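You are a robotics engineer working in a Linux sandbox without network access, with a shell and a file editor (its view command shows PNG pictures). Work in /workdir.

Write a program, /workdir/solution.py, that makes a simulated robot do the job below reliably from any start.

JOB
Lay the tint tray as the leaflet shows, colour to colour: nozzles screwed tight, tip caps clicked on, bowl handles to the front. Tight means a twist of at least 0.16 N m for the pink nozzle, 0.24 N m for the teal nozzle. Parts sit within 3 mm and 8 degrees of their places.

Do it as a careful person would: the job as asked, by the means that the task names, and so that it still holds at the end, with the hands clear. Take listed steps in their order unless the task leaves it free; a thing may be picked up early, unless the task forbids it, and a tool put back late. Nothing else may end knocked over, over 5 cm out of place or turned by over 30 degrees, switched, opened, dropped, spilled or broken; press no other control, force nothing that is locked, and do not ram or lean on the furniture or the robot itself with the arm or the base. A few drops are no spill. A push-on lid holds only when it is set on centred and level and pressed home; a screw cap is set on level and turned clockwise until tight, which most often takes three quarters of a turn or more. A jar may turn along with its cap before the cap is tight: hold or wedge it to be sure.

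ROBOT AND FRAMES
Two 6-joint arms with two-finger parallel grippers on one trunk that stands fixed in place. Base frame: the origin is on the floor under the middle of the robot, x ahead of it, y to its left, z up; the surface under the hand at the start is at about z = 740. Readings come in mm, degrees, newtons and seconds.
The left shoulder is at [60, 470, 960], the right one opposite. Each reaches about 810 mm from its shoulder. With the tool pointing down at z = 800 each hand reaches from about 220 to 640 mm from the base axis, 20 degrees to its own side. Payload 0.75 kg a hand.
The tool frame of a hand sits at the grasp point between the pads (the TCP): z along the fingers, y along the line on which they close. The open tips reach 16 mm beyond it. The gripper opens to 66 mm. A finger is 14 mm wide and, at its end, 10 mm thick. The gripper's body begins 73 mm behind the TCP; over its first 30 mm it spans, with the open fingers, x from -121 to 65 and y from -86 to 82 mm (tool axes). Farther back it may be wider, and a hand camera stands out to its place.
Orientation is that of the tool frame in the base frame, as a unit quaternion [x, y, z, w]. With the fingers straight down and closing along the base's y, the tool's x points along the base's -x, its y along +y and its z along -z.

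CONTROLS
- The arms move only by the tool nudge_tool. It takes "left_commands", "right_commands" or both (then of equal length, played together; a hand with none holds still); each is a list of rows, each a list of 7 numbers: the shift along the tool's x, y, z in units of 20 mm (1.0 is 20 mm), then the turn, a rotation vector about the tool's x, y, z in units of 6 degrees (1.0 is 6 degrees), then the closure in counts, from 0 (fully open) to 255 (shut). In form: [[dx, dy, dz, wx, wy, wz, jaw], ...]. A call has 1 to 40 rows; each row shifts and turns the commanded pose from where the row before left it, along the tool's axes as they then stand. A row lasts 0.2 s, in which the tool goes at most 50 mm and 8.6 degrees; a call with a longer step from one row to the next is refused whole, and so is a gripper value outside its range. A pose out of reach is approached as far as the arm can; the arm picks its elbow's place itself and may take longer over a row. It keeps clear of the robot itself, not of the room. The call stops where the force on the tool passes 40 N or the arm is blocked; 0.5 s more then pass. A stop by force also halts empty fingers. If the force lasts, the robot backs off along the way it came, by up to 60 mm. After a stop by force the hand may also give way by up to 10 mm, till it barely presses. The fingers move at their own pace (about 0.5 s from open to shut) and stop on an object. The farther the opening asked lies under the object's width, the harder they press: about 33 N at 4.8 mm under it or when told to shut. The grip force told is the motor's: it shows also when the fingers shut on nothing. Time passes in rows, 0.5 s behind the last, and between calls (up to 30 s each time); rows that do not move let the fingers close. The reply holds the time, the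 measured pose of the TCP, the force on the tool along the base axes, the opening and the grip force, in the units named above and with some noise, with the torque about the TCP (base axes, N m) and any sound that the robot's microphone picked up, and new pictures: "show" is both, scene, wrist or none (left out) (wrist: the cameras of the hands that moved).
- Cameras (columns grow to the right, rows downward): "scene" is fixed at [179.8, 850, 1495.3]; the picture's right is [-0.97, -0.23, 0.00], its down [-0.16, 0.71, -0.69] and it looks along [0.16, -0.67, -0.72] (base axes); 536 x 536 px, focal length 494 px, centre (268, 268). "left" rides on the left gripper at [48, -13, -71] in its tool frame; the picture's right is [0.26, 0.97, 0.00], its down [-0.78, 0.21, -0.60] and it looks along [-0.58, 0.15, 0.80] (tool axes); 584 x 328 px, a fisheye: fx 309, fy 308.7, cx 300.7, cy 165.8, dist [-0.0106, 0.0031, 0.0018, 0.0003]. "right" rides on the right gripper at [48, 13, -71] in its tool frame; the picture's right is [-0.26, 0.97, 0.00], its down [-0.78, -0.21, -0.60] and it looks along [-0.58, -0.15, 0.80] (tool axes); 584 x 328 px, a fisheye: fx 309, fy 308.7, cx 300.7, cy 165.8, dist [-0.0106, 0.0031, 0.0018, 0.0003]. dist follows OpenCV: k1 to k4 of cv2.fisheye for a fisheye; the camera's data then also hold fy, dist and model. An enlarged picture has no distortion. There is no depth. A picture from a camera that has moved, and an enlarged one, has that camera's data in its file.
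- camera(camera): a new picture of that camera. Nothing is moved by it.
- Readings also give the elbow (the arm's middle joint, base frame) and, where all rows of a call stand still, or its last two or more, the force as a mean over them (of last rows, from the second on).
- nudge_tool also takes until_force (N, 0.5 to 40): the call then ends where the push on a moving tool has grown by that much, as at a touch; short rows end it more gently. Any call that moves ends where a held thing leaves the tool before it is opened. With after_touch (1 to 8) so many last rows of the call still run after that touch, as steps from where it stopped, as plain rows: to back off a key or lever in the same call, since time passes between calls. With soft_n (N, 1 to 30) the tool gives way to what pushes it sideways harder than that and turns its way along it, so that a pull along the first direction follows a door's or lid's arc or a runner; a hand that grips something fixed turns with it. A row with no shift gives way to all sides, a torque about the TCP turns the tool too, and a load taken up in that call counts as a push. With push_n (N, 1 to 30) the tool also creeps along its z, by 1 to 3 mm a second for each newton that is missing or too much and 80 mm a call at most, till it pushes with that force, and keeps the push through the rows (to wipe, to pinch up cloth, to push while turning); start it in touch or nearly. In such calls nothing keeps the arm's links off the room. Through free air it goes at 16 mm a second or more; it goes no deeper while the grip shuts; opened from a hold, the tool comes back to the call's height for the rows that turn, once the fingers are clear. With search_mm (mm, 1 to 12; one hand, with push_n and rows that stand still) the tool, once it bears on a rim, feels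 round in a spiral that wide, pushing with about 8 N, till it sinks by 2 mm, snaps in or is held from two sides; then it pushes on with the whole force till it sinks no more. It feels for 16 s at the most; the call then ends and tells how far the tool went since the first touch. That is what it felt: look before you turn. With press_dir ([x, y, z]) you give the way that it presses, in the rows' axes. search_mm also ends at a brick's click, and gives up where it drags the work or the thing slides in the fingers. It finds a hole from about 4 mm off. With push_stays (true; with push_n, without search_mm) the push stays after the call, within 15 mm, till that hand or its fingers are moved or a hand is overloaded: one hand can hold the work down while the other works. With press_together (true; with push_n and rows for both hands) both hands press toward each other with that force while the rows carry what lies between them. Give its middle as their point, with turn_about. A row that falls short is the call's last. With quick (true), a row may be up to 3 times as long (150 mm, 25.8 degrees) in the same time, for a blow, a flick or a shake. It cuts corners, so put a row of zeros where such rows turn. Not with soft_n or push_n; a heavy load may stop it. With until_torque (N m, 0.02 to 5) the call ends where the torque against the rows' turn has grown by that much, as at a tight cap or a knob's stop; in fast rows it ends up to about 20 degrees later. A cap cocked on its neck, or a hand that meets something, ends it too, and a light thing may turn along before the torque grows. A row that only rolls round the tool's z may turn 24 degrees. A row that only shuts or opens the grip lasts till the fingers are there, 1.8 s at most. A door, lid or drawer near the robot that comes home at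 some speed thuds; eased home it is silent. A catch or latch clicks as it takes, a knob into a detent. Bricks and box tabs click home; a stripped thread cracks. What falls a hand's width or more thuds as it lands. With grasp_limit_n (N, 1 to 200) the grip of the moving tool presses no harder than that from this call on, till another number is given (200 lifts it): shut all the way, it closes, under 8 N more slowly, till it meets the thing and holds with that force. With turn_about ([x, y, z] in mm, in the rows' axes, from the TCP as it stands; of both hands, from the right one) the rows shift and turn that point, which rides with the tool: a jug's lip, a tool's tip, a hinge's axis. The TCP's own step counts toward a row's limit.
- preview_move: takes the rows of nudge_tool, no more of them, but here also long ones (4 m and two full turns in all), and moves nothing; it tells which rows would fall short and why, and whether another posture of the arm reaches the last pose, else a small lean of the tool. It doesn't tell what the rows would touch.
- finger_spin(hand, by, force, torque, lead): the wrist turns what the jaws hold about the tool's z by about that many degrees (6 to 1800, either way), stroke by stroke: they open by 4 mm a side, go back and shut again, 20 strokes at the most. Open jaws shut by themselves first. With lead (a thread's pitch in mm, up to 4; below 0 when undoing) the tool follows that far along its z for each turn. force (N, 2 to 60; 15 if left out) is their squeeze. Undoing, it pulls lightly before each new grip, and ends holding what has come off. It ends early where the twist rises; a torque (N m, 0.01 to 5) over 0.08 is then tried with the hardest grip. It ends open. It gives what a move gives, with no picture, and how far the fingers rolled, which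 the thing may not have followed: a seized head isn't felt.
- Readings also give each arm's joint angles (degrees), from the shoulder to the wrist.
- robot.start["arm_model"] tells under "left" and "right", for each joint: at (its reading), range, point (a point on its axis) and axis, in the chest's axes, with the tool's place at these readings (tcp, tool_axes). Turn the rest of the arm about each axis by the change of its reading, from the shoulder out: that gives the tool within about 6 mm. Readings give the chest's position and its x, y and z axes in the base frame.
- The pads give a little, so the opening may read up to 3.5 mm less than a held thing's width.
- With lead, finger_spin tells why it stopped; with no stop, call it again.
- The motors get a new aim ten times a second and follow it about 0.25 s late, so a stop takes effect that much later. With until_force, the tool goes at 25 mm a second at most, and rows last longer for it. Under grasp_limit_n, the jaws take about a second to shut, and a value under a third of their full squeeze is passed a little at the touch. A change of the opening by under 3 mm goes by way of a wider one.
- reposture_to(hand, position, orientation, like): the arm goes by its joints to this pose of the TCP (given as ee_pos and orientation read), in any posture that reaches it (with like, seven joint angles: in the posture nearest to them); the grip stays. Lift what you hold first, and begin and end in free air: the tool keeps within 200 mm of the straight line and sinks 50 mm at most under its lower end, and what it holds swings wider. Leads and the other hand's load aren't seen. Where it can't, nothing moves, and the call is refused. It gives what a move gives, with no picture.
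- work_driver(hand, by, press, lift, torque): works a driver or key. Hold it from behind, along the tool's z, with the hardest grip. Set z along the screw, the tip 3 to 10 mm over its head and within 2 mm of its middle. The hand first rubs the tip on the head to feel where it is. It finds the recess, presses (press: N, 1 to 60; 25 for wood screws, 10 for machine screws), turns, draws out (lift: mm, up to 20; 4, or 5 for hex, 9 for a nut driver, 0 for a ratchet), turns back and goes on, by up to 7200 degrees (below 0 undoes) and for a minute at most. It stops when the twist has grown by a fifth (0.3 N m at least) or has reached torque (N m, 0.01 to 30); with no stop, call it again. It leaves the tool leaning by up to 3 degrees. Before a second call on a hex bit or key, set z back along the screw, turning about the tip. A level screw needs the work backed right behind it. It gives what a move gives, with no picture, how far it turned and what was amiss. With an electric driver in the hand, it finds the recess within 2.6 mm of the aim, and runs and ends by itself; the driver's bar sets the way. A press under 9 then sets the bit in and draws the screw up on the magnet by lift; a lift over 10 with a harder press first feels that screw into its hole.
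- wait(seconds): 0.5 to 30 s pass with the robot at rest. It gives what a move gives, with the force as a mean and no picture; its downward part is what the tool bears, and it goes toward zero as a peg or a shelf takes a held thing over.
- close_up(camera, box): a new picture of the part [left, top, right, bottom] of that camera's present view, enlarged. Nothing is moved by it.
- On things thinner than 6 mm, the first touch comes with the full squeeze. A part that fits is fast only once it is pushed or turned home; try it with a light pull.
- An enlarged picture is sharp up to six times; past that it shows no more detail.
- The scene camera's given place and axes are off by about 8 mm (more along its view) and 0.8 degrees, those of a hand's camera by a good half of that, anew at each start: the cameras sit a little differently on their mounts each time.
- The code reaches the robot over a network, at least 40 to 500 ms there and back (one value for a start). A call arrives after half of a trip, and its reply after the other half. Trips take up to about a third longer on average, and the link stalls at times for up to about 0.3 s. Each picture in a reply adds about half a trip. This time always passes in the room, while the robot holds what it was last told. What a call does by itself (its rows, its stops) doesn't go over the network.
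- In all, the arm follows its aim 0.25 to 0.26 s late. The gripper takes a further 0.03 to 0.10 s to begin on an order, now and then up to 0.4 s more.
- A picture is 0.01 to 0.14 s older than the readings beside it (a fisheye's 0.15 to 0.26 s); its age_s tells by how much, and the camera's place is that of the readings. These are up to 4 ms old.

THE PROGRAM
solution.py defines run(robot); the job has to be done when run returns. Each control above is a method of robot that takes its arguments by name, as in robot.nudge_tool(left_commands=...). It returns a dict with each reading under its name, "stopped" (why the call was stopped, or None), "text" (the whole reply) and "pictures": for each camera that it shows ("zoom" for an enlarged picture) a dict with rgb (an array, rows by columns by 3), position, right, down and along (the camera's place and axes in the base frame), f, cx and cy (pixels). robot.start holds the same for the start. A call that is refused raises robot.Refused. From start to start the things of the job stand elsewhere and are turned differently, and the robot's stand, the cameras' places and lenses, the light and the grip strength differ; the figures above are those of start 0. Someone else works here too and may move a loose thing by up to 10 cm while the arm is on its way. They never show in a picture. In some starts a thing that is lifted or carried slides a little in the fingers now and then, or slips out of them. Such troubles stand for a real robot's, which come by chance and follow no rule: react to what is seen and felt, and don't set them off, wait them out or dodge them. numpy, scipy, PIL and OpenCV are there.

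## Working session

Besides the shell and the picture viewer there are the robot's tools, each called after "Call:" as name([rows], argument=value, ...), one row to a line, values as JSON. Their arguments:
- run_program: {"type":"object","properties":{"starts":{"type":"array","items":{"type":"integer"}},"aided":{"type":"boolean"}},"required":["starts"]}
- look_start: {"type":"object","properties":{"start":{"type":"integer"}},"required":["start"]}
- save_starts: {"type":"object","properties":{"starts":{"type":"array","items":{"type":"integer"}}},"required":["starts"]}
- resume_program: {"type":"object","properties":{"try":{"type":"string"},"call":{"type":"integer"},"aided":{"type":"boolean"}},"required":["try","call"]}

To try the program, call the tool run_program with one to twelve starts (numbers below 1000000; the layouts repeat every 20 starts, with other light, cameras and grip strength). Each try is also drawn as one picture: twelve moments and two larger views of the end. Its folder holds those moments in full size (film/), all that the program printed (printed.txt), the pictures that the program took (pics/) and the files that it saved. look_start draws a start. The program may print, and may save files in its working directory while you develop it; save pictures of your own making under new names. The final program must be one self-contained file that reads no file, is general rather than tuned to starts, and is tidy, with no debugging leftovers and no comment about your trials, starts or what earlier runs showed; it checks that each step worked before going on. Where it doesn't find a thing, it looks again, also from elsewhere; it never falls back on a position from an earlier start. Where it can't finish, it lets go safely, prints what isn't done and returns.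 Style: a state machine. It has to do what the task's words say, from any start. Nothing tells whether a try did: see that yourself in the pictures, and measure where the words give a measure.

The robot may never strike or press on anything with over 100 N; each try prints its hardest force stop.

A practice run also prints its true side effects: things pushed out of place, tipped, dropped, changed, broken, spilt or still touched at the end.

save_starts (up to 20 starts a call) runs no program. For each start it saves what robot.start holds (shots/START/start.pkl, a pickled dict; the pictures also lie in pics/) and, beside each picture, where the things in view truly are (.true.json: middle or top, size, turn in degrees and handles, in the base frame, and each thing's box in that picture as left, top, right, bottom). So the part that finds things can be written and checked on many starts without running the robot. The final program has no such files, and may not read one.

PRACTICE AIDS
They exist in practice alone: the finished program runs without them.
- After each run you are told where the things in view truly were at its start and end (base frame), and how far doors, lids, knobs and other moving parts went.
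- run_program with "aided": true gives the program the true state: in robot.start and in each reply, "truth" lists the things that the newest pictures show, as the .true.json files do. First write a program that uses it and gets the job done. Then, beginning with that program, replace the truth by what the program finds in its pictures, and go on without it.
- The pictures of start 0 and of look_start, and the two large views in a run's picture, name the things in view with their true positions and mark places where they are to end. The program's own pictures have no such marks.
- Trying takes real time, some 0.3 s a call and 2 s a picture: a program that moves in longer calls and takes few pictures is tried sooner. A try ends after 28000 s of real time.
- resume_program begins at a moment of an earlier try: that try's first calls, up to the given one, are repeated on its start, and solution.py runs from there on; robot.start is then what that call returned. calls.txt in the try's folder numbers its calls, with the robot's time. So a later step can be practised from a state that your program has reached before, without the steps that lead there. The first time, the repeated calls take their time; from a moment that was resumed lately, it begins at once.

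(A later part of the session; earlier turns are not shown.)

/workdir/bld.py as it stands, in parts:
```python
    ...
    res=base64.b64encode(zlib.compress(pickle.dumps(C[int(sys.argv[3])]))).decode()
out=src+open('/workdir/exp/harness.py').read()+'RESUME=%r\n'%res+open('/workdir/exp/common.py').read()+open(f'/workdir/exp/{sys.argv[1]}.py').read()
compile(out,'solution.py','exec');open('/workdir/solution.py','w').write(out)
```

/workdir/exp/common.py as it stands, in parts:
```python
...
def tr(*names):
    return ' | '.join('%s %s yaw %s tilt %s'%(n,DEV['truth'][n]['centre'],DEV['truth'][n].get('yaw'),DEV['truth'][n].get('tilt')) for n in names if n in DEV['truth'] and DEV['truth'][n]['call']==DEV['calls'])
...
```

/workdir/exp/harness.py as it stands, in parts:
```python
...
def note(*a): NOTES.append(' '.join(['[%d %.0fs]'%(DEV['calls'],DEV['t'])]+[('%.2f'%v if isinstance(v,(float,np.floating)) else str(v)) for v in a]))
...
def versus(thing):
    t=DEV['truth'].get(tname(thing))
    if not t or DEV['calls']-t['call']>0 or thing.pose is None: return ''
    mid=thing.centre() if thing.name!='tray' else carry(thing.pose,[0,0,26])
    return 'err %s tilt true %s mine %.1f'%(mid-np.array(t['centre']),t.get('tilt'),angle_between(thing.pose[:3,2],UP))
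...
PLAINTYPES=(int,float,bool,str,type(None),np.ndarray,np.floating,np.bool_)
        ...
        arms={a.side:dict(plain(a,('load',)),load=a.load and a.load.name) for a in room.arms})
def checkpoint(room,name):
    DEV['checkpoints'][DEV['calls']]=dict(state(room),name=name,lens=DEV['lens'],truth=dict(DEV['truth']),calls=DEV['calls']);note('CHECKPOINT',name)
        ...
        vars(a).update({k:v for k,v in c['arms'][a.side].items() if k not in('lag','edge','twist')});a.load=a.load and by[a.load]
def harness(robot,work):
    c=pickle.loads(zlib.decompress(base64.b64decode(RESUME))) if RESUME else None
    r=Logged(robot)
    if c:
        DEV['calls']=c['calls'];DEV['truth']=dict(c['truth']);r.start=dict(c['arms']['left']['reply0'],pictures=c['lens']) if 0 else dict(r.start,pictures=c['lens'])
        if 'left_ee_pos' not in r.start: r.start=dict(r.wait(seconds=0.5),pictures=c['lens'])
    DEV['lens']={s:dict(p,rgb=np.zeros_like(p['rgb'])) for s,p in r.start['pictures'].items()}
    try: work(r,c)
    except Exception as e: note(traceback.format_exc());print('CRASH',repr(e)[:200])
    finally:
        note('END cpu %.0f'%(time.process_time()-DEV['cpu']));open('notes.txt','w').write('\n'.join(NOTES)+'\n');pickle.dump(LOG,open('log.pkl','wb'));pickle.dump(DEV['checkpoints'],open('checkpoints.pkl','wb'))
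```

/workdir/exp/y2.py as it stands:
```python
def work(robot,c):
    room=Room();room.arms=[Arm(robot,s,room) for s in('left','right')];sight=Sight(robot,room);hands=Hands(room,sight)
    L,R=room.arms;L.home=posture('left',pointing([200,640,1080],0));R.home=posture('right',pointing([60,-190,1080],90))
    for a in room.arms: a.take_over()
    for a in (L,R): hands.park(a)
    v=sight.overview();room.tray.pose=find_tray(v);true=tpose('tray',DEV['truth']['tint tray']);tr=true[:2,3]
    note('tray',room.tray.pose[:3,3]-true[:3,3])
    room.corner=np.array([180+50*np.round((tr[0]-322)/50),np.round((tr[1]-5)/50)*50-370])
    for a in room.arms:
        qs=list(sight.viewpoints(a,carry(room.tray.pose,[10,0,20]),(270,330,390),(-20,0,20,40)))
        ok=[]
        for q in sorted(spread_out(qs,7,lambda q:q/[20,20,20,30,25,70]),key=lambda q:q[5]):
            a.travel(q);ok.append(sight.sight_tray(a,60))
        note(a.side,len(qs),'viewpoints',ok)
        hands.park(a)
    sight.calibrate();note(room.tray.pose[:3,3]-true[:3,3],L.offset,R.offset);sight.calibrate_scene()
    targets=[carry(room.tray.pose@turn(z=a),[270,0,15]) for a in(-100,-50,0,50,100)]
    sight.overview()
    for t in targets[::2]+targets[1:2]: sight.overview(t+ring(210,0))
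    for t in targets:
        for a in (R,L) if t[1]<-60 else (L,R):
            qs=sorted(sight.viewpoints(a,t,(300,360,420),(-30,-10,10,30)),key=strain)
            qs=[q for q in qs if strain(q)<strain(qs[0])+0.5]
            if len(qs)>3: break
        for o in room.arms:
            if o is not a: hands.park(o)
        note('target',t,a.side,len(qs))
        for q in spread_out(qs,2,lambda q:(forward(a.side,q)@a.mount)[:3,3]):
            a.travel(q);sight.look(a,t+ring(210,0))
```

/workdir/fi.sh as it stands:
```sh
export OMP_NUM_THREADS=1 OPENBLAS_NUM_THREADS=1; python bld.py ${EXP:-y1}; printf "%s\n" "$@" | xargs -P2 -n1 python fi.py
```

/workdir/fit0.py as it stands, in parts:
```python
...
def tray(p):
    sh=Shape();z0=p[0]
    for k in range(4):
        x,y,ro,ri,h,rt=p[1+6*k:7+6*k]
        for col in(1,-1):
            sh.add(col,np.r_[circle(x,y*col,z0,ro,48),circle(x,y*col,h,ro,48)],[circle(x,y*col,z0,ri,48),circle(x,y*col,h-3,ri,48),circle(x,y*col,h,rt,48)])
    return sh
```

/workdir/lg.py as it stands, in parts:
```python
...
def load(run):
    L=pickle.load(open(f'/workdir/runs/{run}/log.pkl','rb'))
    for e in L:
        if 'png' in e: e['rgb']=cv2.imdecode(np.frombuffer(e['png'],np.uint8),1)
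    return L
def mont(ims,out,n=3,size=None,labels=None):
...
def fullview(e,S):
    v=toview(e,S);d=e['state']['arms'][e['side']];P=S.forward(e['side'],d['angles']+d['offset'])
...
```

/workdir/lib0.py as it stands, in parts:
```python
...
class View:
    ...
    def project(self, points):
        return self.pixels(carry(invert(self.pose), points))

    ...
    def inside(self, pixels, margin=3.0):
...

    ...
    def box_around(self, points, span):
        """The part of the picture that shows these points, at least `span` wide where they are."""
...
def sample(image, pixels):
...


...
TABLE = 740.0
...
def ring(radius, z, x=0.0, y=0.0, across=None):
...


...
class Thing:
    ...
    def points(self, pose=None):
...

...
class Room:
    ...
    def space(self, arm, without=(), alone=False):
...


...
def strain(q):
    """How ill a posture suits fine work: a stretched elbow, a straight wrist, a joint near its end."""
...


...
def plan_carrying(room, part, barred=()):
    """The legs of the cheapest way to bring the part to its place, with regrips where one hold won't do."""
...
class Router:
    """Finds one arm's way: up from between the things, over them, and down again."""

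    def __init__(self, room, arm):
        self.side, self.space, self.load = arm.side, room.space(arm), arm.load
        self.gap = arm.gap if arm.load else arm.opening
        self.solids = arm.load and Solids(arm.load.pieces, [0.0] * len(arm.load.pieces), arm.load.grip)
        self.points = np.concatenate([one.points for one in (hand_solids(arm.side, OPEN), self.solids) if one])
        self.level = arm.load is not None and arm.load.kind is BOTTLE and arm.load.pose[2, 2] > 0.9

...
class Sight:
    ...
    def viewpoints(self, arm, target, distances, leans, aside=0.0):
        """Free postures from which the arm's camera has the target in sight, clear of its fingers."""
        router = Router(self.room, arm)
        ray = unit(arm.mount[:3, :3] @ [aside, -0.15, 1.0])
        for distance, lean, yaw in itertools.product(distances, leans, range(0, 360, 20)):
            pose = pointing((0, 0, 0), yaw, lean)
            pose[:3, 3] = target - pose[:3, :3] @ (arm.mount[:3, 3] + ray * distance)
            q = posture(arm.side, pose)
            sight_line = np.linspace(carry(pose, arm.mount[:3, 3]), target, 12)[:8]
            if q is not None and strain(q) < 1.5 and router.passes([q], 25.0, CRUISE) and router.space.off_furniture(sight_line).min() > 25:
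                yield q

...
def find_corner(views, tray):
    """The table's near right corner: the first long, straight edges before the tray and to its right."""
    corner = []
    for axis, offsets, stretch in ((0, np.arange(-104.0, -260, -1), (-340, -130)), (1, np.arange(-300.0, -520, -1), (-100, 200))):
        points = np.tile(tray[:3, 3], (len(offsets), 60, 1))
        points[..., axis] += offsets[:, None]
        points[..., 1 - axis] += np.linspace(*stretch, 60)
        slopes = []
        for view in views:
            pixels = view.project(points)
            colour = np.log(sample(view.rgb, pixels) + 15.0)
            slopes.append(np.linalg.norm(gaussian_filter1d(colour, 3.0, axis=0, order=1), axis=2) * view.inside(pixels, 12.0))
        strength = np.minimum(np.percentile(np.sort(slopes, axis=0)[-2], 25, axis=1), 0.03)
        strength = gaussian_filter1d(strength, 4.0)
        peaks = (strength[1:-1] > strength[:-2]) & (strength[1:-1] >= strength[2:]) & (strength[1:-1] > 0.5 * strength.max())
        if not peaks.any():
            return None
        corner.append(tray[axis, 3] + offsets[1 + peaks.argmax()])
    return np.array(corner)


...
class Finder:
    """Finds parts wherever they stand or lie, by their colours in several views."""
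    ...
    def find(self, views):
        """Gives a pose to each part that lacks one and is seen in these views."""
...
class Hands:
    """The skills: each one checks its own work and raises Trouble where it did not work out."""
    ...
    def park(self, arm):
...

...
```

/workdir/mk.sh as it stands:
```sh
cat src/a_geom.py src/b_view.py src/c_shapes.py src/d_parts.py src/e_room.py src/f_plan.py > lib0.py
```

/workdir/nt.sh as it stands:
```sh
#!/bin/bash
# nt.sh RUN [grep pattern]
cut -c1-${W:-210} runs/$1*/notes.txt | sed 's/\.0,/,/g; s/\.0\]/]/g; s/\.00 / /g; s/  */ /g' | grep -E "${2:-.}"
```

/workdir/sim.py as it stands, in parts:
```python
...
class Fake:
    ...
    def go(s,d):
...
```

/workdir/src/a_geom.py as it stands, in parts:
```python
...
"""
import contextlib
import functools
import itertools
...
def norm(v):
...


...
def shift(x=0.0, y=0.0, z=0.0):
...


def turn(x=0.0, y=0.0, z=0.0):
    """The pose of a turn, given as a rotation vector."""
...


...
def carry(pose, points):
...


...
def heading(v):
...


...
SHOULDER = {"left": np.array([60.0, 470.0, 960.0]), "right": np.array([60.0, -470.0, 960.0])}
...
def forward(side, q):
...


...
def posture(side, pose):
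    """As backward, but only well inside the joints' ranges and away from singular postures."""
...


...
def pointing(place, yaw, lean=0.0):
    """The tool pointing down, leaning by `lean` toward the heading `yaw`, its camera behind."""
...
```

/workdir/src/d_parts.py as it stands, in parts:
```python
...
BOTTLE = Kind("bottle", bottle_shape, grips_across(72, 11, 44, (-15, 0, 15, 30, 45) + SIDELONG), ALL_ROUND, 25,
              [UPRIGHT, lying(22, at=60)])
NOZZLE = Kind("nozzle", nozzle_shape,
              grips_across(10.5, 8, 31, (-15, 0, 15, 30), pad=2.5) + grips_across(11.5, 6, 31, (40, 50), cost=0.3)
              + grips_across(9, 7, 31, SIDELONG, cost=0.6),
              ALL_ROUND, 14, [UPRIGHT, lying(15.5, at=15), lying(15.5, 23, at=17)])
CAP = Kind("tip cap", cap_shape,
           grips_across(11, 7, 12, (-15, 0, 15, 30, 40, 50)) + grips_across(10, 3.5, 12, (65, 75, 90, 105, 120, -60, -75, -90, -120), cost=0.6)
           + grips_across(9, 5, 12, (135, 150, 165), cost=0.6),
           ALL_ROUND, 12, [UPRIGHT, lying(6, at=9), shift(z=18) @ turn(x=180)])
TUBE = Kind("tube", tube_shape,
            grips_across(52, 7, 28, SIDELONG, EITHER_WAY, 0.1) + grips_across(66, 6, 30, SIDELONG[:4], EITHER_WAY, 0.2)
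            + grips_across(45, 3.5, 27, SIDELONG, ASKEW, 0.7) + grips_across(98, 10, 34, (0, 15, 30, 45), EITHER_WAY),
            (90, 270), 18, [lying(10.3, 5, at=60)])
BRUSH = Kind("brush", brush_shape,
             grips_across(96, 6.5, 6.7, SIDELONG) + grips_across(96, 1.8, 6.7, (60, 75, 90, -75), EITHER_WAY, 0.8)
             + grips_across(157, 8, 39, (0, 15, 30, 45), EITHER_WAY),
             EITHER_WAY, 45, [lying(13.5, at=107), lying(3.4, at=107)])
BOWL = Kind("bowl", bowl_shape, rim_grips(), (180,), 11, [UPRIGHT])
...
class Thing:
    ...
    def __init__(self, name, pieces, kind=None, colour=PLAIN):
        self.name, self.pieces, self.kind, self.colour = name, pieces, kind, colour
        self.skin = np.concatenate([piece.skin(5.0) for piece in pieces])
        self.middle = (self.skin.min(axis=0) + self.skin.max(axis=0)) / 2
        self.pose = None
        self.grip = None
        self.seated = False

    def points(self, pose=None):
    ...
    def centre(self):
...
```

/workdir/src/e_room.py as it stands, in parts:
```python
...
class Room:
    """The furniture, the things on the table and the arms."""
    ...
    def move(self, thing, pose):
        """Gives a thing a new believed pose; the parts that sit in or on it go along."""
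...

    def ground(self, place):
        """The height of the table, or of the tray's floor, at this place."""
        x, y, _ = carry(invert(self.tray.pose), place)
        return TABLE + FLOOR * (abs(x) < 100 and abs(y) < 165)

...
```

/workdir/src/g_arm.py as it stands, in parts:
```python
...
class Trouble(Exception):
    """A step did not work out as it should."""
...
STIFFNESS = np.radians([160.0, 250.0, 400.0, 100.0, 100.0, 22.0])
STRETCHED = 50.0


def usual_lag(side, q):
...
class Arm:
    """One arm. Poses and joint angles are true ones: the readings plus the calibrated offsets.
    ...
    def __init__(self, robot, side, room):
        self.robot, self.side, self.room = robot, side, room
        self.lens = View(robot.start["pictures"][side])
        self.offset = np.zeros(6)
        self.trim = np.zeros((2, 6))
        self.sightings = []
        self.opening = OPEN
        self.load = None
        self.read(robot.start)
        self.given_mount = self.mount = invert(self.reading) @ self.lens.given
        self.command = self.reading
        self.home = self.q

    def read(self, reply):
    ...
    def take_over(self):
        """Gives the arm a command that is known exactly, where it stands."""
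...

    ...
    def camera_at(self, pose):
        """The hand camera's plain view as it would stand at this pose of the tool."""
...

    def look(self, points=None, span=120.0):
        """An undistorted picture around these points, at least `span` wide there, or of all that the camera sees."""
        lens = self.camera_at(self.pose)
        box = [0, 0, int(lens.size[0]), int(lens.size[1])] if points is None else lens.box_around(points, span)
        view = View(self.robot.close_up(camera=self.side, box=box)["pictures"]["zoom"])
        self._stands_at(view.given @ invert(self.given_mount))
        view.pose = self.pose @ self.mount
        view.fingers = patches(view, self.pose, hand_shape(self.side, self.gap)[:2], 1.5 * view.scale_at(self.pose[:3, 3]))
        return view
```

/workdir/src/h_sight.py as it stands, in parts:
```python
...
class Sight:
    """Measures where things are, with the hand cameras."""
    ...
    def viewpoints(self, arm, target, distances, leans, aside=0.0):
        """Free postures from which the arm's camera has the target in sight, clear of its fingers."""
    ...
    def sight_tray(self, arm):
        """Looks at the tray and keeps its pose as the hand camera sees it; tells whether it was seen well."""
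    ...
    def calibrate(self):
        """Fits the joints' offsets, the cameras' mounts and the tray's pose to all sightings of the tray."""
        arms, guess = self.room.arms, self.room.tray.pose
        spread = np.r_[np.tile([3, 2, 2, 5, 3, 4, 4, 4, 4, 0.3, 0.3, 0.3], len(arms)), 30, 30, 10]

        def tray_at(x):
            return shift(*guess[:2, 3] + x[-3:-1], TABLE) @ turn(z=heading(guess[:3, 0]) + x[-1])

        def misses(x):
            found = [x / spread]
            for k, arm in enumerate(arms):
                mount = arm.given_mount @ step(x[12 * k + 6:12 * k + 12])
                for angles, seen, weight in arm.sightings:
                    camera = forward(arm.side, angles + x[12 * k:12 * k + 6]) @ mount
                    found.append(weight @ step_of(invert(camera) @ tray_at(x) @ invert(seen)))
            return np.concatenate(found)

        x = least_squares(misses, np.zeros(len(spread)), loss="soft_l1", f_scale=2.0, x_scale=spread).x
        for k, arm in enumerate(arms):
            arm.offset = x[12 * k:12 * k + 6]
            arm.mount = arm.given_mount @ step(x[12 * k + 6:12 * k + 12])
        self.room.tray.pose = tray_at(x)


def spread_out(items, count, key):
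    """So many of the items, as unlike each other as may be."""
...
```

View /workdir/pics/c1.png

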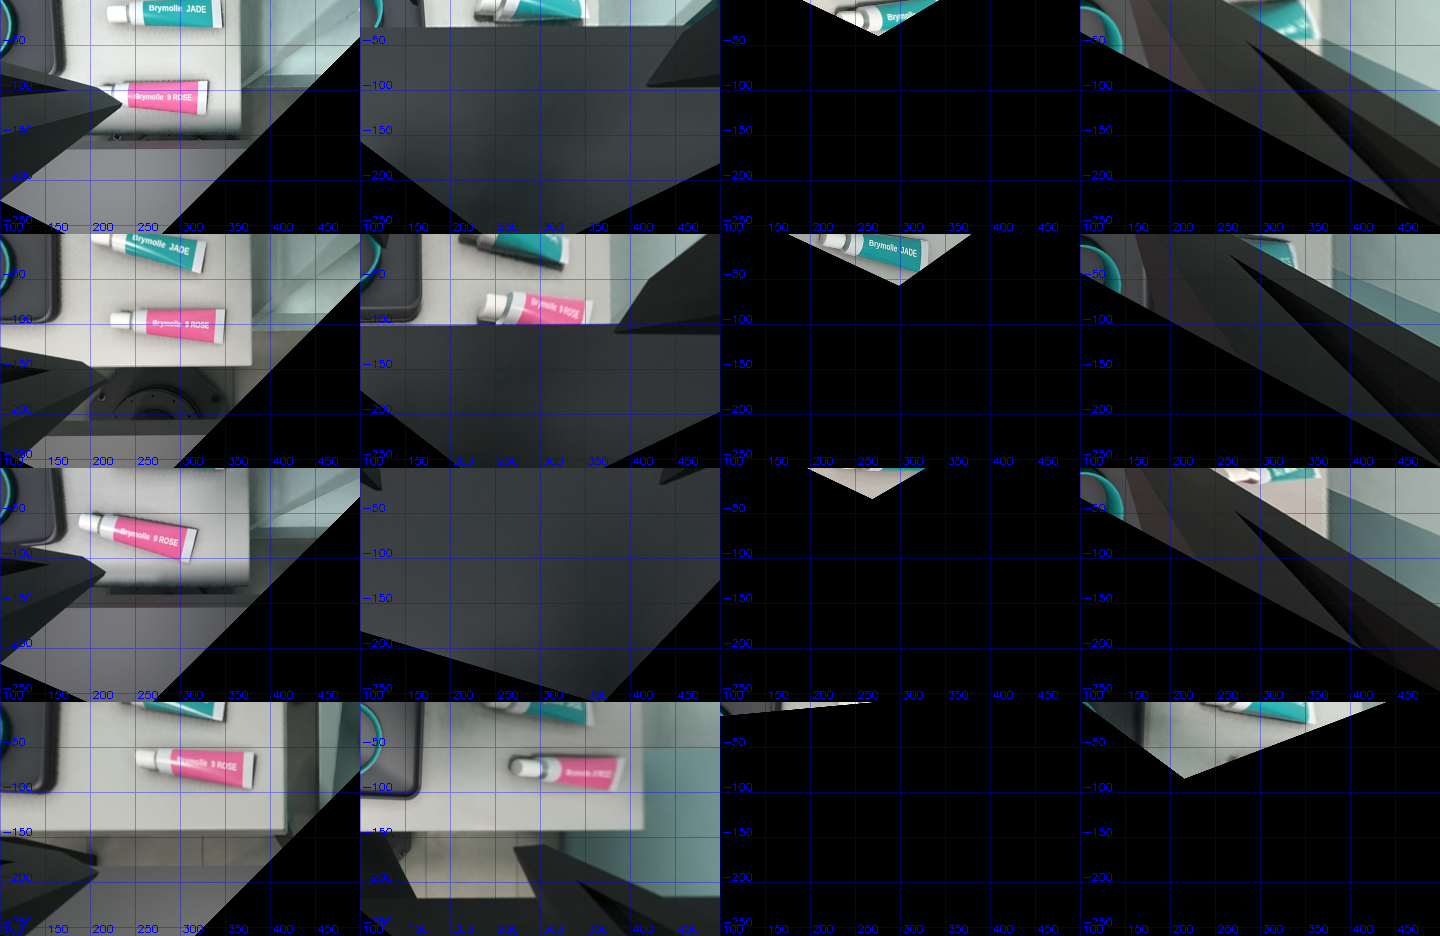

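```bash
cd /workdir && export OMP_NUM_THREADS=1 OPENBLAS_NUM_THREADS=1 && cat > src/k_scout.py <<'E'
# ---------------------------------------------------------------- looking round the table

WORK_AREA = np.array([390.0, 130.0, TABLE])


class Scout:
    """Takes the hand cameras round the table. Each tour is made from other places than the one before."""

    def __init__(self, room, sight, hands):
        self.room, self.sight, self.hands = room, sight, hands
        self.finder = Finder(room, sight)
        self.tours = 0

    def tour(self, arm, postures, count, key=None):
        """Stops the arm in so many of these postures, as unlike each other as may be."""
        self.tours += 1
        first = 7 * self.tours % max(len(postures), 1)
        stops = spread_out(postures[first:] + postures[:first], count, key or (lambda q: (forward(arm.side, q) @ arm.mount)[:3, 3]))
        for q in sorted(stops, key=lambda q: q[5], reverse=bool(arm.q[5] > 0)):
            self.hands.go(arm, forward(arm.side, q))
            yield

    def views_of(self, target, radius, count=2):
        """Pictures of the ground round the target, taken by the arm that has it handiest."""
        for arm in sorted(self.room.arms, key=lambda arm: norm(target - SHOULDER[arm.side])):
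            postures = list(self.sight.viewpoints(arm, target, np.array([1.45, 1.7, 2.0]) * radius, (-30, -10, 10, 30)))
            if len(postures) > 3:
                break
        easiest = min(map(strain, postures), default=0.0)
        postures = [q for q in postures if strain(q) < easiest + 0.5]
        return [arm.look(target + ring(radius, 0), doubt=1.5) for _ in self.tour(arm, postures, count)]

    def find_tray(self):
        """Looks for the tray from well above the table."""
        arm = self.room.arms[0]
        postures = [q for q in self.sight.viewpoints(arm, WORK_AREA, (400, 450), (-20, 0)) if forward(arm.side, q)[1, 3] > 150]
        for _ in self.tour(arm, postures, 5):
            pose = find_tray(arm.look(WORK_AREA + ring(300, 0)), WORK_AREA, 220)
            if pose is not None:
                self.room.move(self.room.tray, pose)
                return
        raise Trouble("the tray is not to be seen")

    def calibrate(self, arm):
        """Sights the tray from many postures, which tell the arm's offsets."""
        postures = list(self.sight.viewpoints(arm, carry(self.room.tray.pose, [10, 0, 20]), (270, 330, 390), (-20, 0, 20, 40)))
        for count in (7, 4, 4):
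            for _ in self.tour(arm, postures, count, lambda q: q / [20, 20, 20, 30, 25, 70]):
                self.sight.sight_tray(arm)
            if len(arm.sightings) >= 6:
                self.sight.calibrate()
                note('calibrated', arm.side, len(arm.sightings), arm.offset, versus(self.room.tray))
                return
        raise Trouble("the %s hand does not see the tray well" % arm.side)

    def find_corner(self):
        """Looks for the corner of the table, beside which the shelf stands."""
        arm, target = self.room.arms[0], self.room.tray.pose[:3, 3] + [-60, -300, 0]
        postures = [q for q in self.sight.viewpoints(arm, target, (380, 440, 500), (-20, 0, 20, 35))
                    if (forward(arm.side, q) @ arm.mount)[0, 3] > max(target[0] - 80, 220)]
        corner = find_corner([arm.look(target + ring(240, 0)) for _ in self.tour(arm, postures, 3)], self.room.tray.pose)
        note('corner', len(postures), corner)
        if corner is None:
            raise Trouble("the corner of the table is not to be seen")
        self.room.corner = corner

    def survey(self):
        """Looks all round the tray for the parts whose place is not known."""
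        targets = [carry(self.room.tray.pose @ turn(z=angle), [270, 0, 15]) for angle in (-100, -50, 0, 50, 100)]
        self.finder.find([view for target in targets for view in self.views_of(target, 210.0)])

    def search(self, place):
        """Looks round this place for the parts whose place is not known."""
        self.finder.find(self.views_of(np.r_[place[:2], TABLE + 15], 180.0, 3))
E
cat > src/l_job.py <<'E'
# ---------------------------------------------------------------- the job

LEAFLET = (BOTTLE, NOZZLE, CAP, TUBE, BRUSH, BOWL)
PATIENCE = 6


class Job:
    """The state machine: each state is a method that returns the next one. Trouble leads to `recover`."""

    def __init__(self, robot):
        self.room = Room()
        self.room.arms = [Arm(robot, side, self.room) for side in ("left", "right")]
        self.sight = Sight(self.room)
        self.hands = Hands(self.room, self.sight)
        self.scout = Scout(self.room, self.sight, self.hands)
        self.part = self.leg = None
        self.setbacks = collections.Counter()

    def run(self, state):
        while state:
            note('STATE', state.__name__, self.part and self.part.name)
            try:
                state = state()
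            except Trouble as trouble:
                print(trouble)
                note('TROUBLE', trouble)
                self.setbacks[self.part] += 1
                state = None

    def get_ready(self):
        room, scout = self.room, self.scout
        for arm in room.arms:
            arm.take_over()
        scout.find_tray()
        room.corner = room.tray.pose[:2, 3] - [170, 300]
        scout.calibrate(room.arms[0])
        scout.find_corner()
        scout.calibrate(room.arms[1])
        return self.survey

    def survey(self):
        self.scout.survey()
        self.room.place_rest()
        return self.choose

    def choose(self):
        checkpoint(self, 'choose')
        for kind in LEAFLET:
            for part in self.room.parts:
                if part.kind is kind and not part.done and self.setbacks[part] < PATIENCE:
                    self.part = part
                    return self.screw if part.seated and kind is NOZZLE else self.plan
        return self.finish

    def plan(self):
        way = plan_carrying(self.room, self.part) if self.part.pose is not None else None
        if not way or not way[-1].end.socketed:
            self.setbacks[self.part] = PATIENCE
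            note('NOWAY', self.part.name)
            return self.choose
        self.leg = way[0]
        note('PLAN', self.part.name, [(l.arm.side, self.part.kind.grips.index(l.grip), l.angle, round(float(l.cost), 1)) for l in way])
        self.last = len(way) == 1
        return self.pick

    def pick(self):
        self.hands.pick(self.part, self.leg)
        checkpoint(self, 'picked')
        return self.place

    def place(self):
        self.hands.place(self.part, self.leg)
        self.part.done = self.last and self.part.kind is not NOZZLE
        return self.choose

    def screw(self):
        self.hands.screw(self.part)
        self.part.done = True
        return self.choose

    def finish(self):
        for arm in self.room.arms:
            self.hands.park(arm)


def run(robot):
    job = Job(robot)
    job.run(job.get_ready)
E
python - <<'E'
import re
def sub(f,a,b,n=1):
    s=open(f).read();assert a in s,(f,a);open(f,'w').write(s.replace(a,b,n))
sub('src/a_geom.py','import contextlib\n','import collections\nimport contextlib\n')
sub('src/d_parts.py','        self.seated = False\n','        self.seated = self.done = False\n')
sub('src/g_arm.py','        self.home = self.q\n','        self.home = posture(side, HOMES[side])\n')
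sub('src/g_arm.py','STRETCHED = 50.0\n','STRETCHED = 50.0\nHOMES = {"left": pointing((200, 640, 1080), 0), "right": pointing((60, -190, 1080), 90)}\n')
sub('src/g_arm.py','''    def look(self, points=None, span=120.0):
        """An undistorted picture around these points, at least `span` wide there, or of all that the camera sees."""
        lens = self.camera_at(self.pose)
        box = [0, 0, int(lens.size[0]), int(lens.size[1])] if points is None else lens.box_around(points, span)
''','''    def look(self, points, span=120.0, doubt=0.7):
        """An undistorted picture around these points, at least `span` wide there."""
        box = self.camera_at(self.pose).box_around(points, span)
''')
sub('src/g_arm.py','        view.pose = self.pose @ self.mount\n','        view.pose, view.doubt = self.pose @ self.mount, doubt\n')
sub('src/e_room.py','''    def ground(self, place):''','''    def place_rest(self):
        """Takes the brush rest to lie under those brushes that lie raised over the table."""
        brushes = [part.pose for part in self.parts if part.kind is BRUSH and part.pose is not None and 9 < part.centre()[2] - TABLE < 18]
        if brushes:
            middle = np.mean([carry(pose, [0, 0, 107]) for pose in brushes], axis=0)
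            self.rest.pose = shift(*middle[:2], TABLE) @ turn(z=heading(brushes[0][:3, 2]) + 90)

    def ground(self, place):''')
sub('src/h_sight.py','''        arms, guess = self.room.arms, self.room.tray.pose''','''        arms, guess = self.room.arms, self.room.tray.pose''')
h=open('exp/harness.py').read()
h=h[:h.index('def checkpoint(')]+'''def checkpoint(job,name):
    name+=' '+str(job.part and job.part.name)
    DEV['checkpoints'][DEV['calls']]=dict(state(job.room),name=name,lens=DEV['lens'],truth=dict(DEV['truth']),calls=DEV['calls'],tours=job.scout.tours,part=job.part and job.part.name,setbacks={k and k.name:v for k,v in job.setbacks.items()},
        leg=job.leg and dict(arm=job.leg.arm.side,grip=job.leg.grip.__dict__,angle=job.leg.angle,spin=job.leg.spin,end={k:v for k,v in vars(job.leg.end).items() if k!='holds'}),extra={k:v for k,v in vars(job).items() if isinstance(v,PLAINTYPES) and k not in('part','leg')});note('CHECKPOINT',name)
def restore(job,c):
    import types
    room=job.room;room.corner=c['corner'];by={t.name:t for t in [room.tray,room.rest]+room.parts}
    for n,d in c['things'].items(): vars(by[n]).update(d)
    for a in room.arms:
        vars(a).update(c['arms'][a.side]);a.load=a.load and by[a.load]
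    job.scout.tours=c['tours'];job.part=by.get(c['part']);job.setbacks.update({by.get(k):v for k,v in c['setbacks'].items()});vars(job).update(c['extra'])
    if c['leg']:
        l=c['leg'];job.leg=types.SimpleNamespace(arm=next(a for a in room.arms if a.side==l['arm']),grip=types.SimpleNamespace(**l['grip']),angle=l['angle'],spin=l['spin'],end=types.SimpleNamespace(**l['end']))
'''+h[h.index('def harness('):]
open('exp/harness.py','w').write(h)
c=open('exp/common.py').read()
open('exp/common.py','w').write(c[c.index('def tr('):])
open('exp/z1.py','w').write('''def work(robot,c):
    job=Job(robot)
    if c: restore(job,c)
    job.run(job.get_ready if not c else job.place if c['name'].startswith('picked') else job.choose)
''')
E
python bld.py z1 && sed -i 's/EXP:-y1/EXP:-z1/' fi.sh && cat sim.py | head -50
```

```text
"""a crude stand-in robot for smoke tests: kinematics only, black pictures"""
import pickle,numpy as np,sys,importlib.util,os
from lay import truths
def load(path='/workdir/solution.py'):
    sp=importlib.util.spec_from_file_location('sol',path);m=importlib.util.module_from_spec(sp);sp.loader.exec_module(m);return m
class Fake:
    class Refused(Exception): pass
    def __init__(s,S,st):
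        s.S=S;s.start=pickle.load(open(f'/workdir/shots/{st}/start.pkl','rb'));s.start['truth']=list(truths(st).values());s.r=dict(s.start)
        s.cmd={d:S.frame(S.Rotation.from_quat(s.start[d+'_orientation']).as_matrix(),s.start[d+'_ee_pos']) for d in('left','right')}
        s.mount={d:S.invert(s.cmd[d])@S.camera_pose(s.start['pictures'][d]) for d in s.cmd};s.act=dict(s.cmd);s.q={d:S.backward(d,s.cmd[d]) for d in s.cmd};s.t=0
    def go(s,d):
        S=s.S;c=S.backward(d,s.cmd[d]);assert c is not None
        s.q[d]=np.clip(s.q[d],*(c+S.usual_lag(d,c)));s.act[d]=S.forward(d,s.q[d])
    def reply(s):
        r=dict(s.r,stopped=None,text='',pictures={},time_s=s.t)
        for d,p in s.act.items(): r[d+'_ee_pos']=p[:3,3].tolist();r[d+'_orientation']=s.S.Rotation.from_matrix(p[:3,:3]).as_quat().tolist()
        for d,q in s.q.items(): w=1 if d=='left' else -1;r[d+'_joint angles']=np.insert(q*[-w,1,1,w,1,w],2,0).tolist()
        return r
    def reposture_to(s,hand,position,orientation): s.cmd[hand]=s.S.frame(s.S.Rotation.from_quat(orientation).as_matrix(),position);s.go(hand);return s.reply()
    def nudge_tool(s,**k):
        for d in s.cmd:
            for row in k.get(d+'_commands',[]):
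                assert np.linalg.norm(row[:3])*20<=50 and np.linalg.norm(row[3:6])*6<=8.6,row
                s.cmd[d]=s.cmd[d]@s.S.step(np.r_[np.array(row[:3])*20,np.array(row[3:6])*6]);s.go(d);s.t+=.2;s.r[d+'_finger_gap']=max(66*(1-row[6]/255),s.width)
        return s.reply()
    width=0
    def wait(s,seconds): return s.reply()
    def close_up(s,camera,box):
        p=s.act[camera]@s.mount[camera];f=309*584/max(box[2]-box[0],box[3]-box[1])
        return dict(text='',stopped=None,pictures=dict(zoom=dict(rgb=np.zeros((584,584,3),np.uint8),position=p[:3,3],right=p[:3,0],down=p[:3,1],along=p[:3,2],f=f,cx=(300-box[0])*f/309,cy=(166-box[1])*f/309)))
if __name__=='__main__':
    S=load();r=Fake(S,int(sys.argv[1]));os.chdir('/tmp')
    S.Sight.refit=lambda s,t,v,*a,**k:s.fit(t,v,*a,**k)
    pick=S.Hands.pick
    def p(s,part,leg,*a):
        r.width=leg.grip.width;return pick(s,part,leg,*a)
    S.Hands.pick=p
    S.run(r)
```

Call:
run_program(starts=[4,2], aided=true)

```text
start 4: the program ran to its end; ended at 55 s after 25 calls; force stops 0; side effects: none; picture: runs/029_start4/film.png
truly, at the start (base frame, mm): tint tray middle [325.0, 210.0, 766.0], turned -90.0 degrees; pink colour bowl middle [509.0, 491.0, 766.0], turned -21.0 degrees; pink banded bottle middle [582.0, -71.0, 797.0], turned -148.0 degrees; pink tint tube middle [242.0, -83.0, 750.0], turned -3.0 degrees; pink colour brush middle [507.0, 257.0, 753.0], turned 176.0 degrees; teal colour bowl middle [322.0, 515.0, 766.0], turned -88.0 degrees; teal banded bottle middle [631.0, 69.0, 797.0], turned -119.0 degrees; teal tint tube middle [327.0, -42.0, 750.0], turned -5.0 degrees; teal colour brush middle [558.0, 223.0, 753.0], turned 176.0 degrees; pink nozzle middle [499.0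, 67.0, 765.0], turned -85.0 degrees; pink tip cap middle [438.0, 20.0, 749.0], turned -93.0 degrees; teal nozzle middle [423.0, -35.0, 765.0], turned -58.0 degrees; teal tip cap middle [475.0, -23.0, 749.0], turned -105.0 degrees; brush rest middle [533.0, 240.0, 745.0], turned -95.0 degrees; tint tray leaflet middle [723.0, 409.0, 873.0], turned -86.0 degrees
truly, at the end (base frame, mm): tint tray middle [325.0, 210.0, 766.0], turned -90.0 degrees; pink colour bowl middle [509.0, 491.0, 766.0], turned -21.0 degrees; pink banded bottle middle [582.0, -71.0, 797.0], turned -148.0 degrees; pink tint tube middle [242.0, -83.0, 750.0], turned -3.0 degrees; pink colour brush middle [507.0, 257.0, 753.0], turned 176.0 degrees; teal colour bowl middle [322.0, 515.0, 766.0], turned -88.0 degrees; teal banded bottle middle [631.0, 69.0, 797.0], turned -119.0 degrees; teal tint tube middle [327.0, -42.0, 750.0], turned -5.0 degrees; teal colour brush middle [558.0, 223.0, 753.0], turned 176.0 degrees; pink nozzle middle [499.0, 67.0, 765.0], turned -85.0 degrees; pink tip cap middle [438.0, 20.0, 749.0], turned -93.0 degrees; teal nozzle middle [423.0, -35.0, 765.0], turned -58.0 degrees; teal tip cap middle [475.0, -23.0, 749.0], turned -105.0 degrees
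the right hand does not see the tray well

start 2: the program ran to its end; ended at 53 s after 25 calls; force stops 0; side effects: none; picture: runs/029_start2/film.png
truly, at the start (base frame, mm): tint tray middle [353.0, 56.0, 766.0], turned -88.0 degrees; pink colour bowl middle [538.0, 395.0, 766.0], turned -15.0 degrees; pink banded bottle middle [594.0, -240.0, 797.0], turned 135.0 degrees; pink tint tube middle [287.0, -200.0, 750.0], turned 15.0 degrees; pink colour brush middle [543.0, 132.0, 753.0], turned 170.0 degrees; teal colour bowl middle [350.0, 356.0, 766.0], turned 30.0 degrees; teal banded bottle middle [543.0, -64.0, 797.0], turned 90.0 degrees; teal tint tube middle [373.0, -198.0, 750.0], turned 3.0 degrees; teal colour brush middle [590.0, 93.0, 753.0], turned 170.0 degrees; pink nozzle middle [569.0, -128.0, 765.0], turned -122.0 degrees; pink tip cap middle [464.0, -188.0, 749.0], turned 100.0 degrees; teal nozzle middle [503.0, -142.0, 765.0], turned 171.0 degrees; teal tip cap middle [528.0, -192.0, 749.0], turned -59.0 degrees; brush rest middle [567.0, 112.0, 745.0], turned -100.0 degrees
truly, at the end (base frame, mm): tint tray middle [353.0, 56.0, 766.0], turned -88.0 degrees; pink colour bowl middle [538.0, 395.0, 766.0], turned -15.0 degrees; pink banded bottle middle [594.0, -240.0, 797.0], turned 135.0 degrees; pink tint tube middle [287.0, -200.0, 750.0], turned 15.0 degrees; pink colour brush middle [543.0, 132.0, 753.0], turned 170.0 degrees; teal colour bowl middle [350.0, 356.0, 766.0], turned 30.0 degrees; teal banded bottle middle [543.0, -64.0, 797.0], turned 90.0 degrees; teal tint tube middle [373.0, -198.0, 750.0], turned 3.0 degrees; teal colour brush middle [590.0, 93.0, 753.0], turned 170.0 degrees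; pink nozzle middle [569.0, -128.0, 765.0], turned -122.0 degrees; pink tip cap middle [464.0, -188.0, 749.0], turned 100.0 degrees; teal nozzle middle [503.0, -142.0, 765.0], turned 171.0 degrees; teal tip cap middle [528.0, -192.0, 749.0], turned -59.0 degrees; brush rest middle [567.0, 112.0, 745.0], turned -100.0 degrees
the right hand does not see the tray well
```

```bash
cd /workdir && export OMP_NUM_THREADS=1 OPENBLAS_NUM_THREADS=1 && ./nt.sh 029_start4 | head -20; ./nt.sh 029_start2 | head; python - <<'E'
from lg import *
L=load('029_start4');V=[e for e in L if e['tag']=='view'];print([(e['n'],e['side'],e['rgb'].shape) for e in V])
mont([e['rgb'] for e in V],'pics/t.png',4,330,[e['n'] for e in V])
E
```

```text
[0 0s] STATE get_ready None
[19 43s] calibrated left 7 [-0.7 0.01 0.19 -0.92 -1.49 0.17] err [ 1.84 -1.73 0. ] tilt true 0 mine 0.0
[25 54s] corner 23 [ 194.84 -171.73]
[25 54s] TROUBLE the right hand does not see the tray well
[25 54s] END cpu 5
[0 0s] STATE get_ready None
[19 42s] calibrated left 7 [-0.11 -0.08 0.39 -0.67 -0.84 -1.85] err [0.18 0.7 0. ] tilt true 0 mine 0.0
[25 52s] corner 10 [ 232.18 -315.3 ]
[25 52s] TROUBLE the right hand does not see the tray well
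[25 52s] END cpu 5
[(5, 'left', (584, 584, 3)), (7, 'left', (584, 584, 3)), (9, 'left', (584, 584, 3)), (11, 'left', (584, 584, 3)), (13, 'left', (584, 584, 3)), (15, 'left', (584, 584, 3)), (17, 'left', (584, 584, 3)), (19, 'left', (584, 584, 3)), (21, 'left', (584, 584, 3)), (23, 'left', (584, 584, 3)), (25, 'left', (584, 584, 3))]
```

View /workdir/pics/t.png

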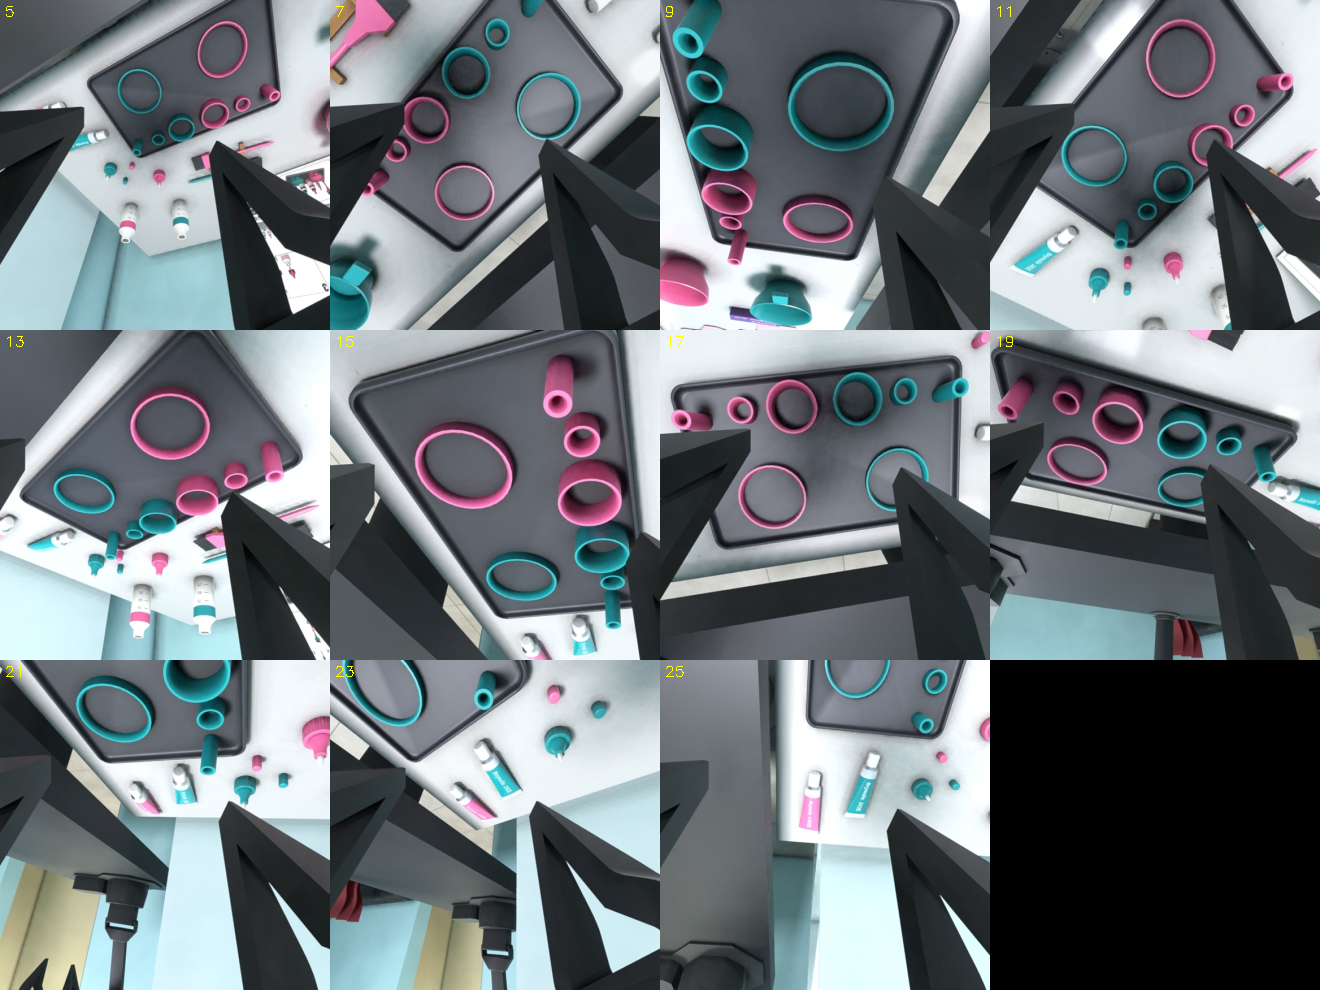

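```bash
cd /workdir && export OMP_NUM_THREADS=1 OPENBLAS_NUM_THREADS=1 && cat > c2.py <<'E'
import sys,numpy as np,cv2,lib0 as S
from lg import *
from scipy.ndimage import gaussian_filter1d
np.set_printoptions(linewidth=200,precision=0,suppress=True)
for r in sys.argv[1:]:
    E=[e for e in load(r) if e['tag']=='view'][-3:];views=[fullview(e,S) for e in E];tray=E[0]['state']['things']['tray']['pose']
    offsets=np.arange(-104.0,-200,-1);points=np.tile(tray[:3,3],(len(offsets),60,1));points[...,0]+=offsets[:,None];points[...,1]+=np.linspace(-340,-130,60)
    print((tray[0,3]+offsets)[::3])
    for v in views:
        px=v.project(points);c=np.log(S.sample(v.rgb,px)+15.)
        sl=np.linalg.norm(gaussian_filter1d(c,1.5,axis=0,order=1),axis=2)*v.inside(px,12.)
        print(np.median(S.sample(v.rgb,px).mean(axis=2),axis=1)[::3]);print(1000*np.percentile(sl,25,axis=1)[::3])
E
python c2.py 029_start4 029_start2
```

```text
[223. 220. 217. 214. 211. 208. 205. 202. 199. 196. 193. 190. 187. 184. 181. 178. 175. 172. 169. 166. 163. 160. 157. 154. 151. 148. 145. 142. 139. 136. 133. 130.]
[240. 243. 232. 237. 238. 233. 221. 207. 193. 180. 165. 146. 123. 103. 159. 199. 198. 198. 200. 200. 200. 200. 200. 199. 199. 199. 198. 198. 199. 157.  50.  49.]
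[  1.   2.   4.   5.  10.  17.  30.  35.  35.  40.  52.  67.  79.  27. 200.  17.   3.   3.   3.   2.   2.   2.   2.   2.   2.   2.   2.   2.  15. 120.  16.   7.]
[236. 239. 232. 235. 234. 231. 221. 208. 194. 180. 166. 149. 126. 107. 109. 187. 203. 202. 201. 200. 196. 197. 196. 196. 196. 184. 188. 174. 122.  91.  52.  47.]
[  1.   2.   3.   4.  10.  15.  26.  34.  35.  38.  48.  63.  79.  41. 173.  89.   4.   2.   2.   2.   3.   2.   1.   3.   3.   2.   2.   2.  12.  11.   6.   4.]
[250. 254. 255. 255. 255. 252. 237. 223. 208. 192. 173. 149. 120.  90.  73.  96. 100. 100.  98.  98.  97.  96. 112. 113. 113. 113. 113. 113. 113. 114. 113. 113.]
[  0.   1.   0.   1.   3.  18.  32.  31.  34.  44.  63.  92. 119. 107. 105.  14.   9.  92.  11.   2.   3.   9.  18.   1.   1.   1.   2.   2.   1.   1.   2.   1.]
[249. 246. 243. 240. 237. 234. 231. 228. 225. 222. 219. 216. 213. 210. 207. 204. 201. 198. 195. 192. 189. 186. 183. 180. 177. 174. 171. 168. 165. 162. 159. 156.]
[178. 180. 182. 183. 184. 178. 154. 156. 155. 156. 157. 157. 158. 156. 157. 157. 157. 159. 158. 159. 159. 158. 158. 158. 157. 158. 158. 157. 156. 154. 154. 153.]
[ 1.  2.  2.  2.  4. 62. 19.  2.  2.  2.  2.  2.  2.  2.  2.  2.  2.  2.  2.  2.  2.  2.  1.  2.  2.  2.  2.  2.  2.  3.  2.  3.]
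[187. 189. 191. 192. 193. 192. 128. 109. 110. 111. 112. 114. 115. 117. 117. 119. 120. 121. 122. 123. 123. 124. 128. 130. 130. 131. 131. 131. 131. 131. 134.  43.]
[  1.   2.   2.   1.   1.  46. 208.  22.   4.   5.   4.   5.   3.   4.   3.   4.   3.   3.   2.   2.   3.   2.   2.   2.   2.   2.   1.   2.   2.   4. 198. 255.]
[169. 171. 172. 174. 174. 173.  96.  78.  80.  81.  82.  85.  87.  87.  88.  89.  92.  95. 103. 109. 113. 114. 113. 115. 118. 120. 121. 124. 126.  81.  33.  33.]
[  1.   1.   1.   1.   1.  69. 132.  11.   3.   4.   4.   3.   4.   5.   5.   6.   5.   4.   4.   4.   3.   3.   3.   3.   3.   3.   4.   3.  32. 300.  87.   6.]
```

```bash
cd /workdir && export OMP_NUM_THREADS=1 OPENBLAS_NUM_THREADS=1 && cat > ed.py <<'E'
def sub(f,a,b,n=1):
    f='/workdir/'+f;s=open(f).read();assert a in s,(f,a);open(f,'w').write(s.replace(a,b,n))
def between(f,a,b,new):
    f='/workdir/'+f;s=open(f).read();i=s.index(a);j=s.index(b,i) if b else len(s);open(f,'w').write(s[:i]+new+s[j:])
E
python - <<'E'
from ed import *
sub('src/a_geom.py','from scipy.ndimage import gaussian_filter1d\n','from scipy.ndimage import gaussian_filter1d, maximum_filter1d, median_filter\n')
between('src/i_find.py','''            slopes.append(np.linalg.norm(gaussian''','''        peaks = (strength''','''            slope = np.linalg.norm(gaussian_filter1d(colour, 1.5, axis=0, order=1), axis=2) * view.inside(pixels, 12.0)
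            sharp = maximum_filter1d(slope - median_filter(slope, (21, 1)), 5, axis=0)
            slopes.append(np.percentile(sharp, 25, axis=1))
        strength = gaussian_filter1d(np.minimum(np.sort(slopes, axis=0)[-2], 0.04), 4.0)
''')
sub('src/g_arm.py','''    def __init__(self, room, arm):
        self.side, self.space, self.load = arm.side, room.space(arm), arm.load''','''    def __init__(self, room, arm, alone=False):
        self.side, self.space, self.load = arm.side, room.space(arm, alone=alone), arm.load''')
sub('src/h_sight.py','router = Router(self.room, arm)','router = Router(self.room, arm, alone=True)')
sub('src/i_find.py','''    corner = []
''','''    corner = []
    if len(views) < 2:
        return None
''')
E
python bld.py z1; python - <<'E'
import lib0 as S
from lg import *
for r in ('029_start4','029_start2'):
    E=[e for e in load(r) if e['tag']=='view'][-3:];print(S.find_corner([fullview(e,S) for e in E],E[0]['state']['things']['tray']['pose']))
E
```

```text
[ 181.84027238 -170.73411349]
[ 232.17646511 -315.2955638 ]
```

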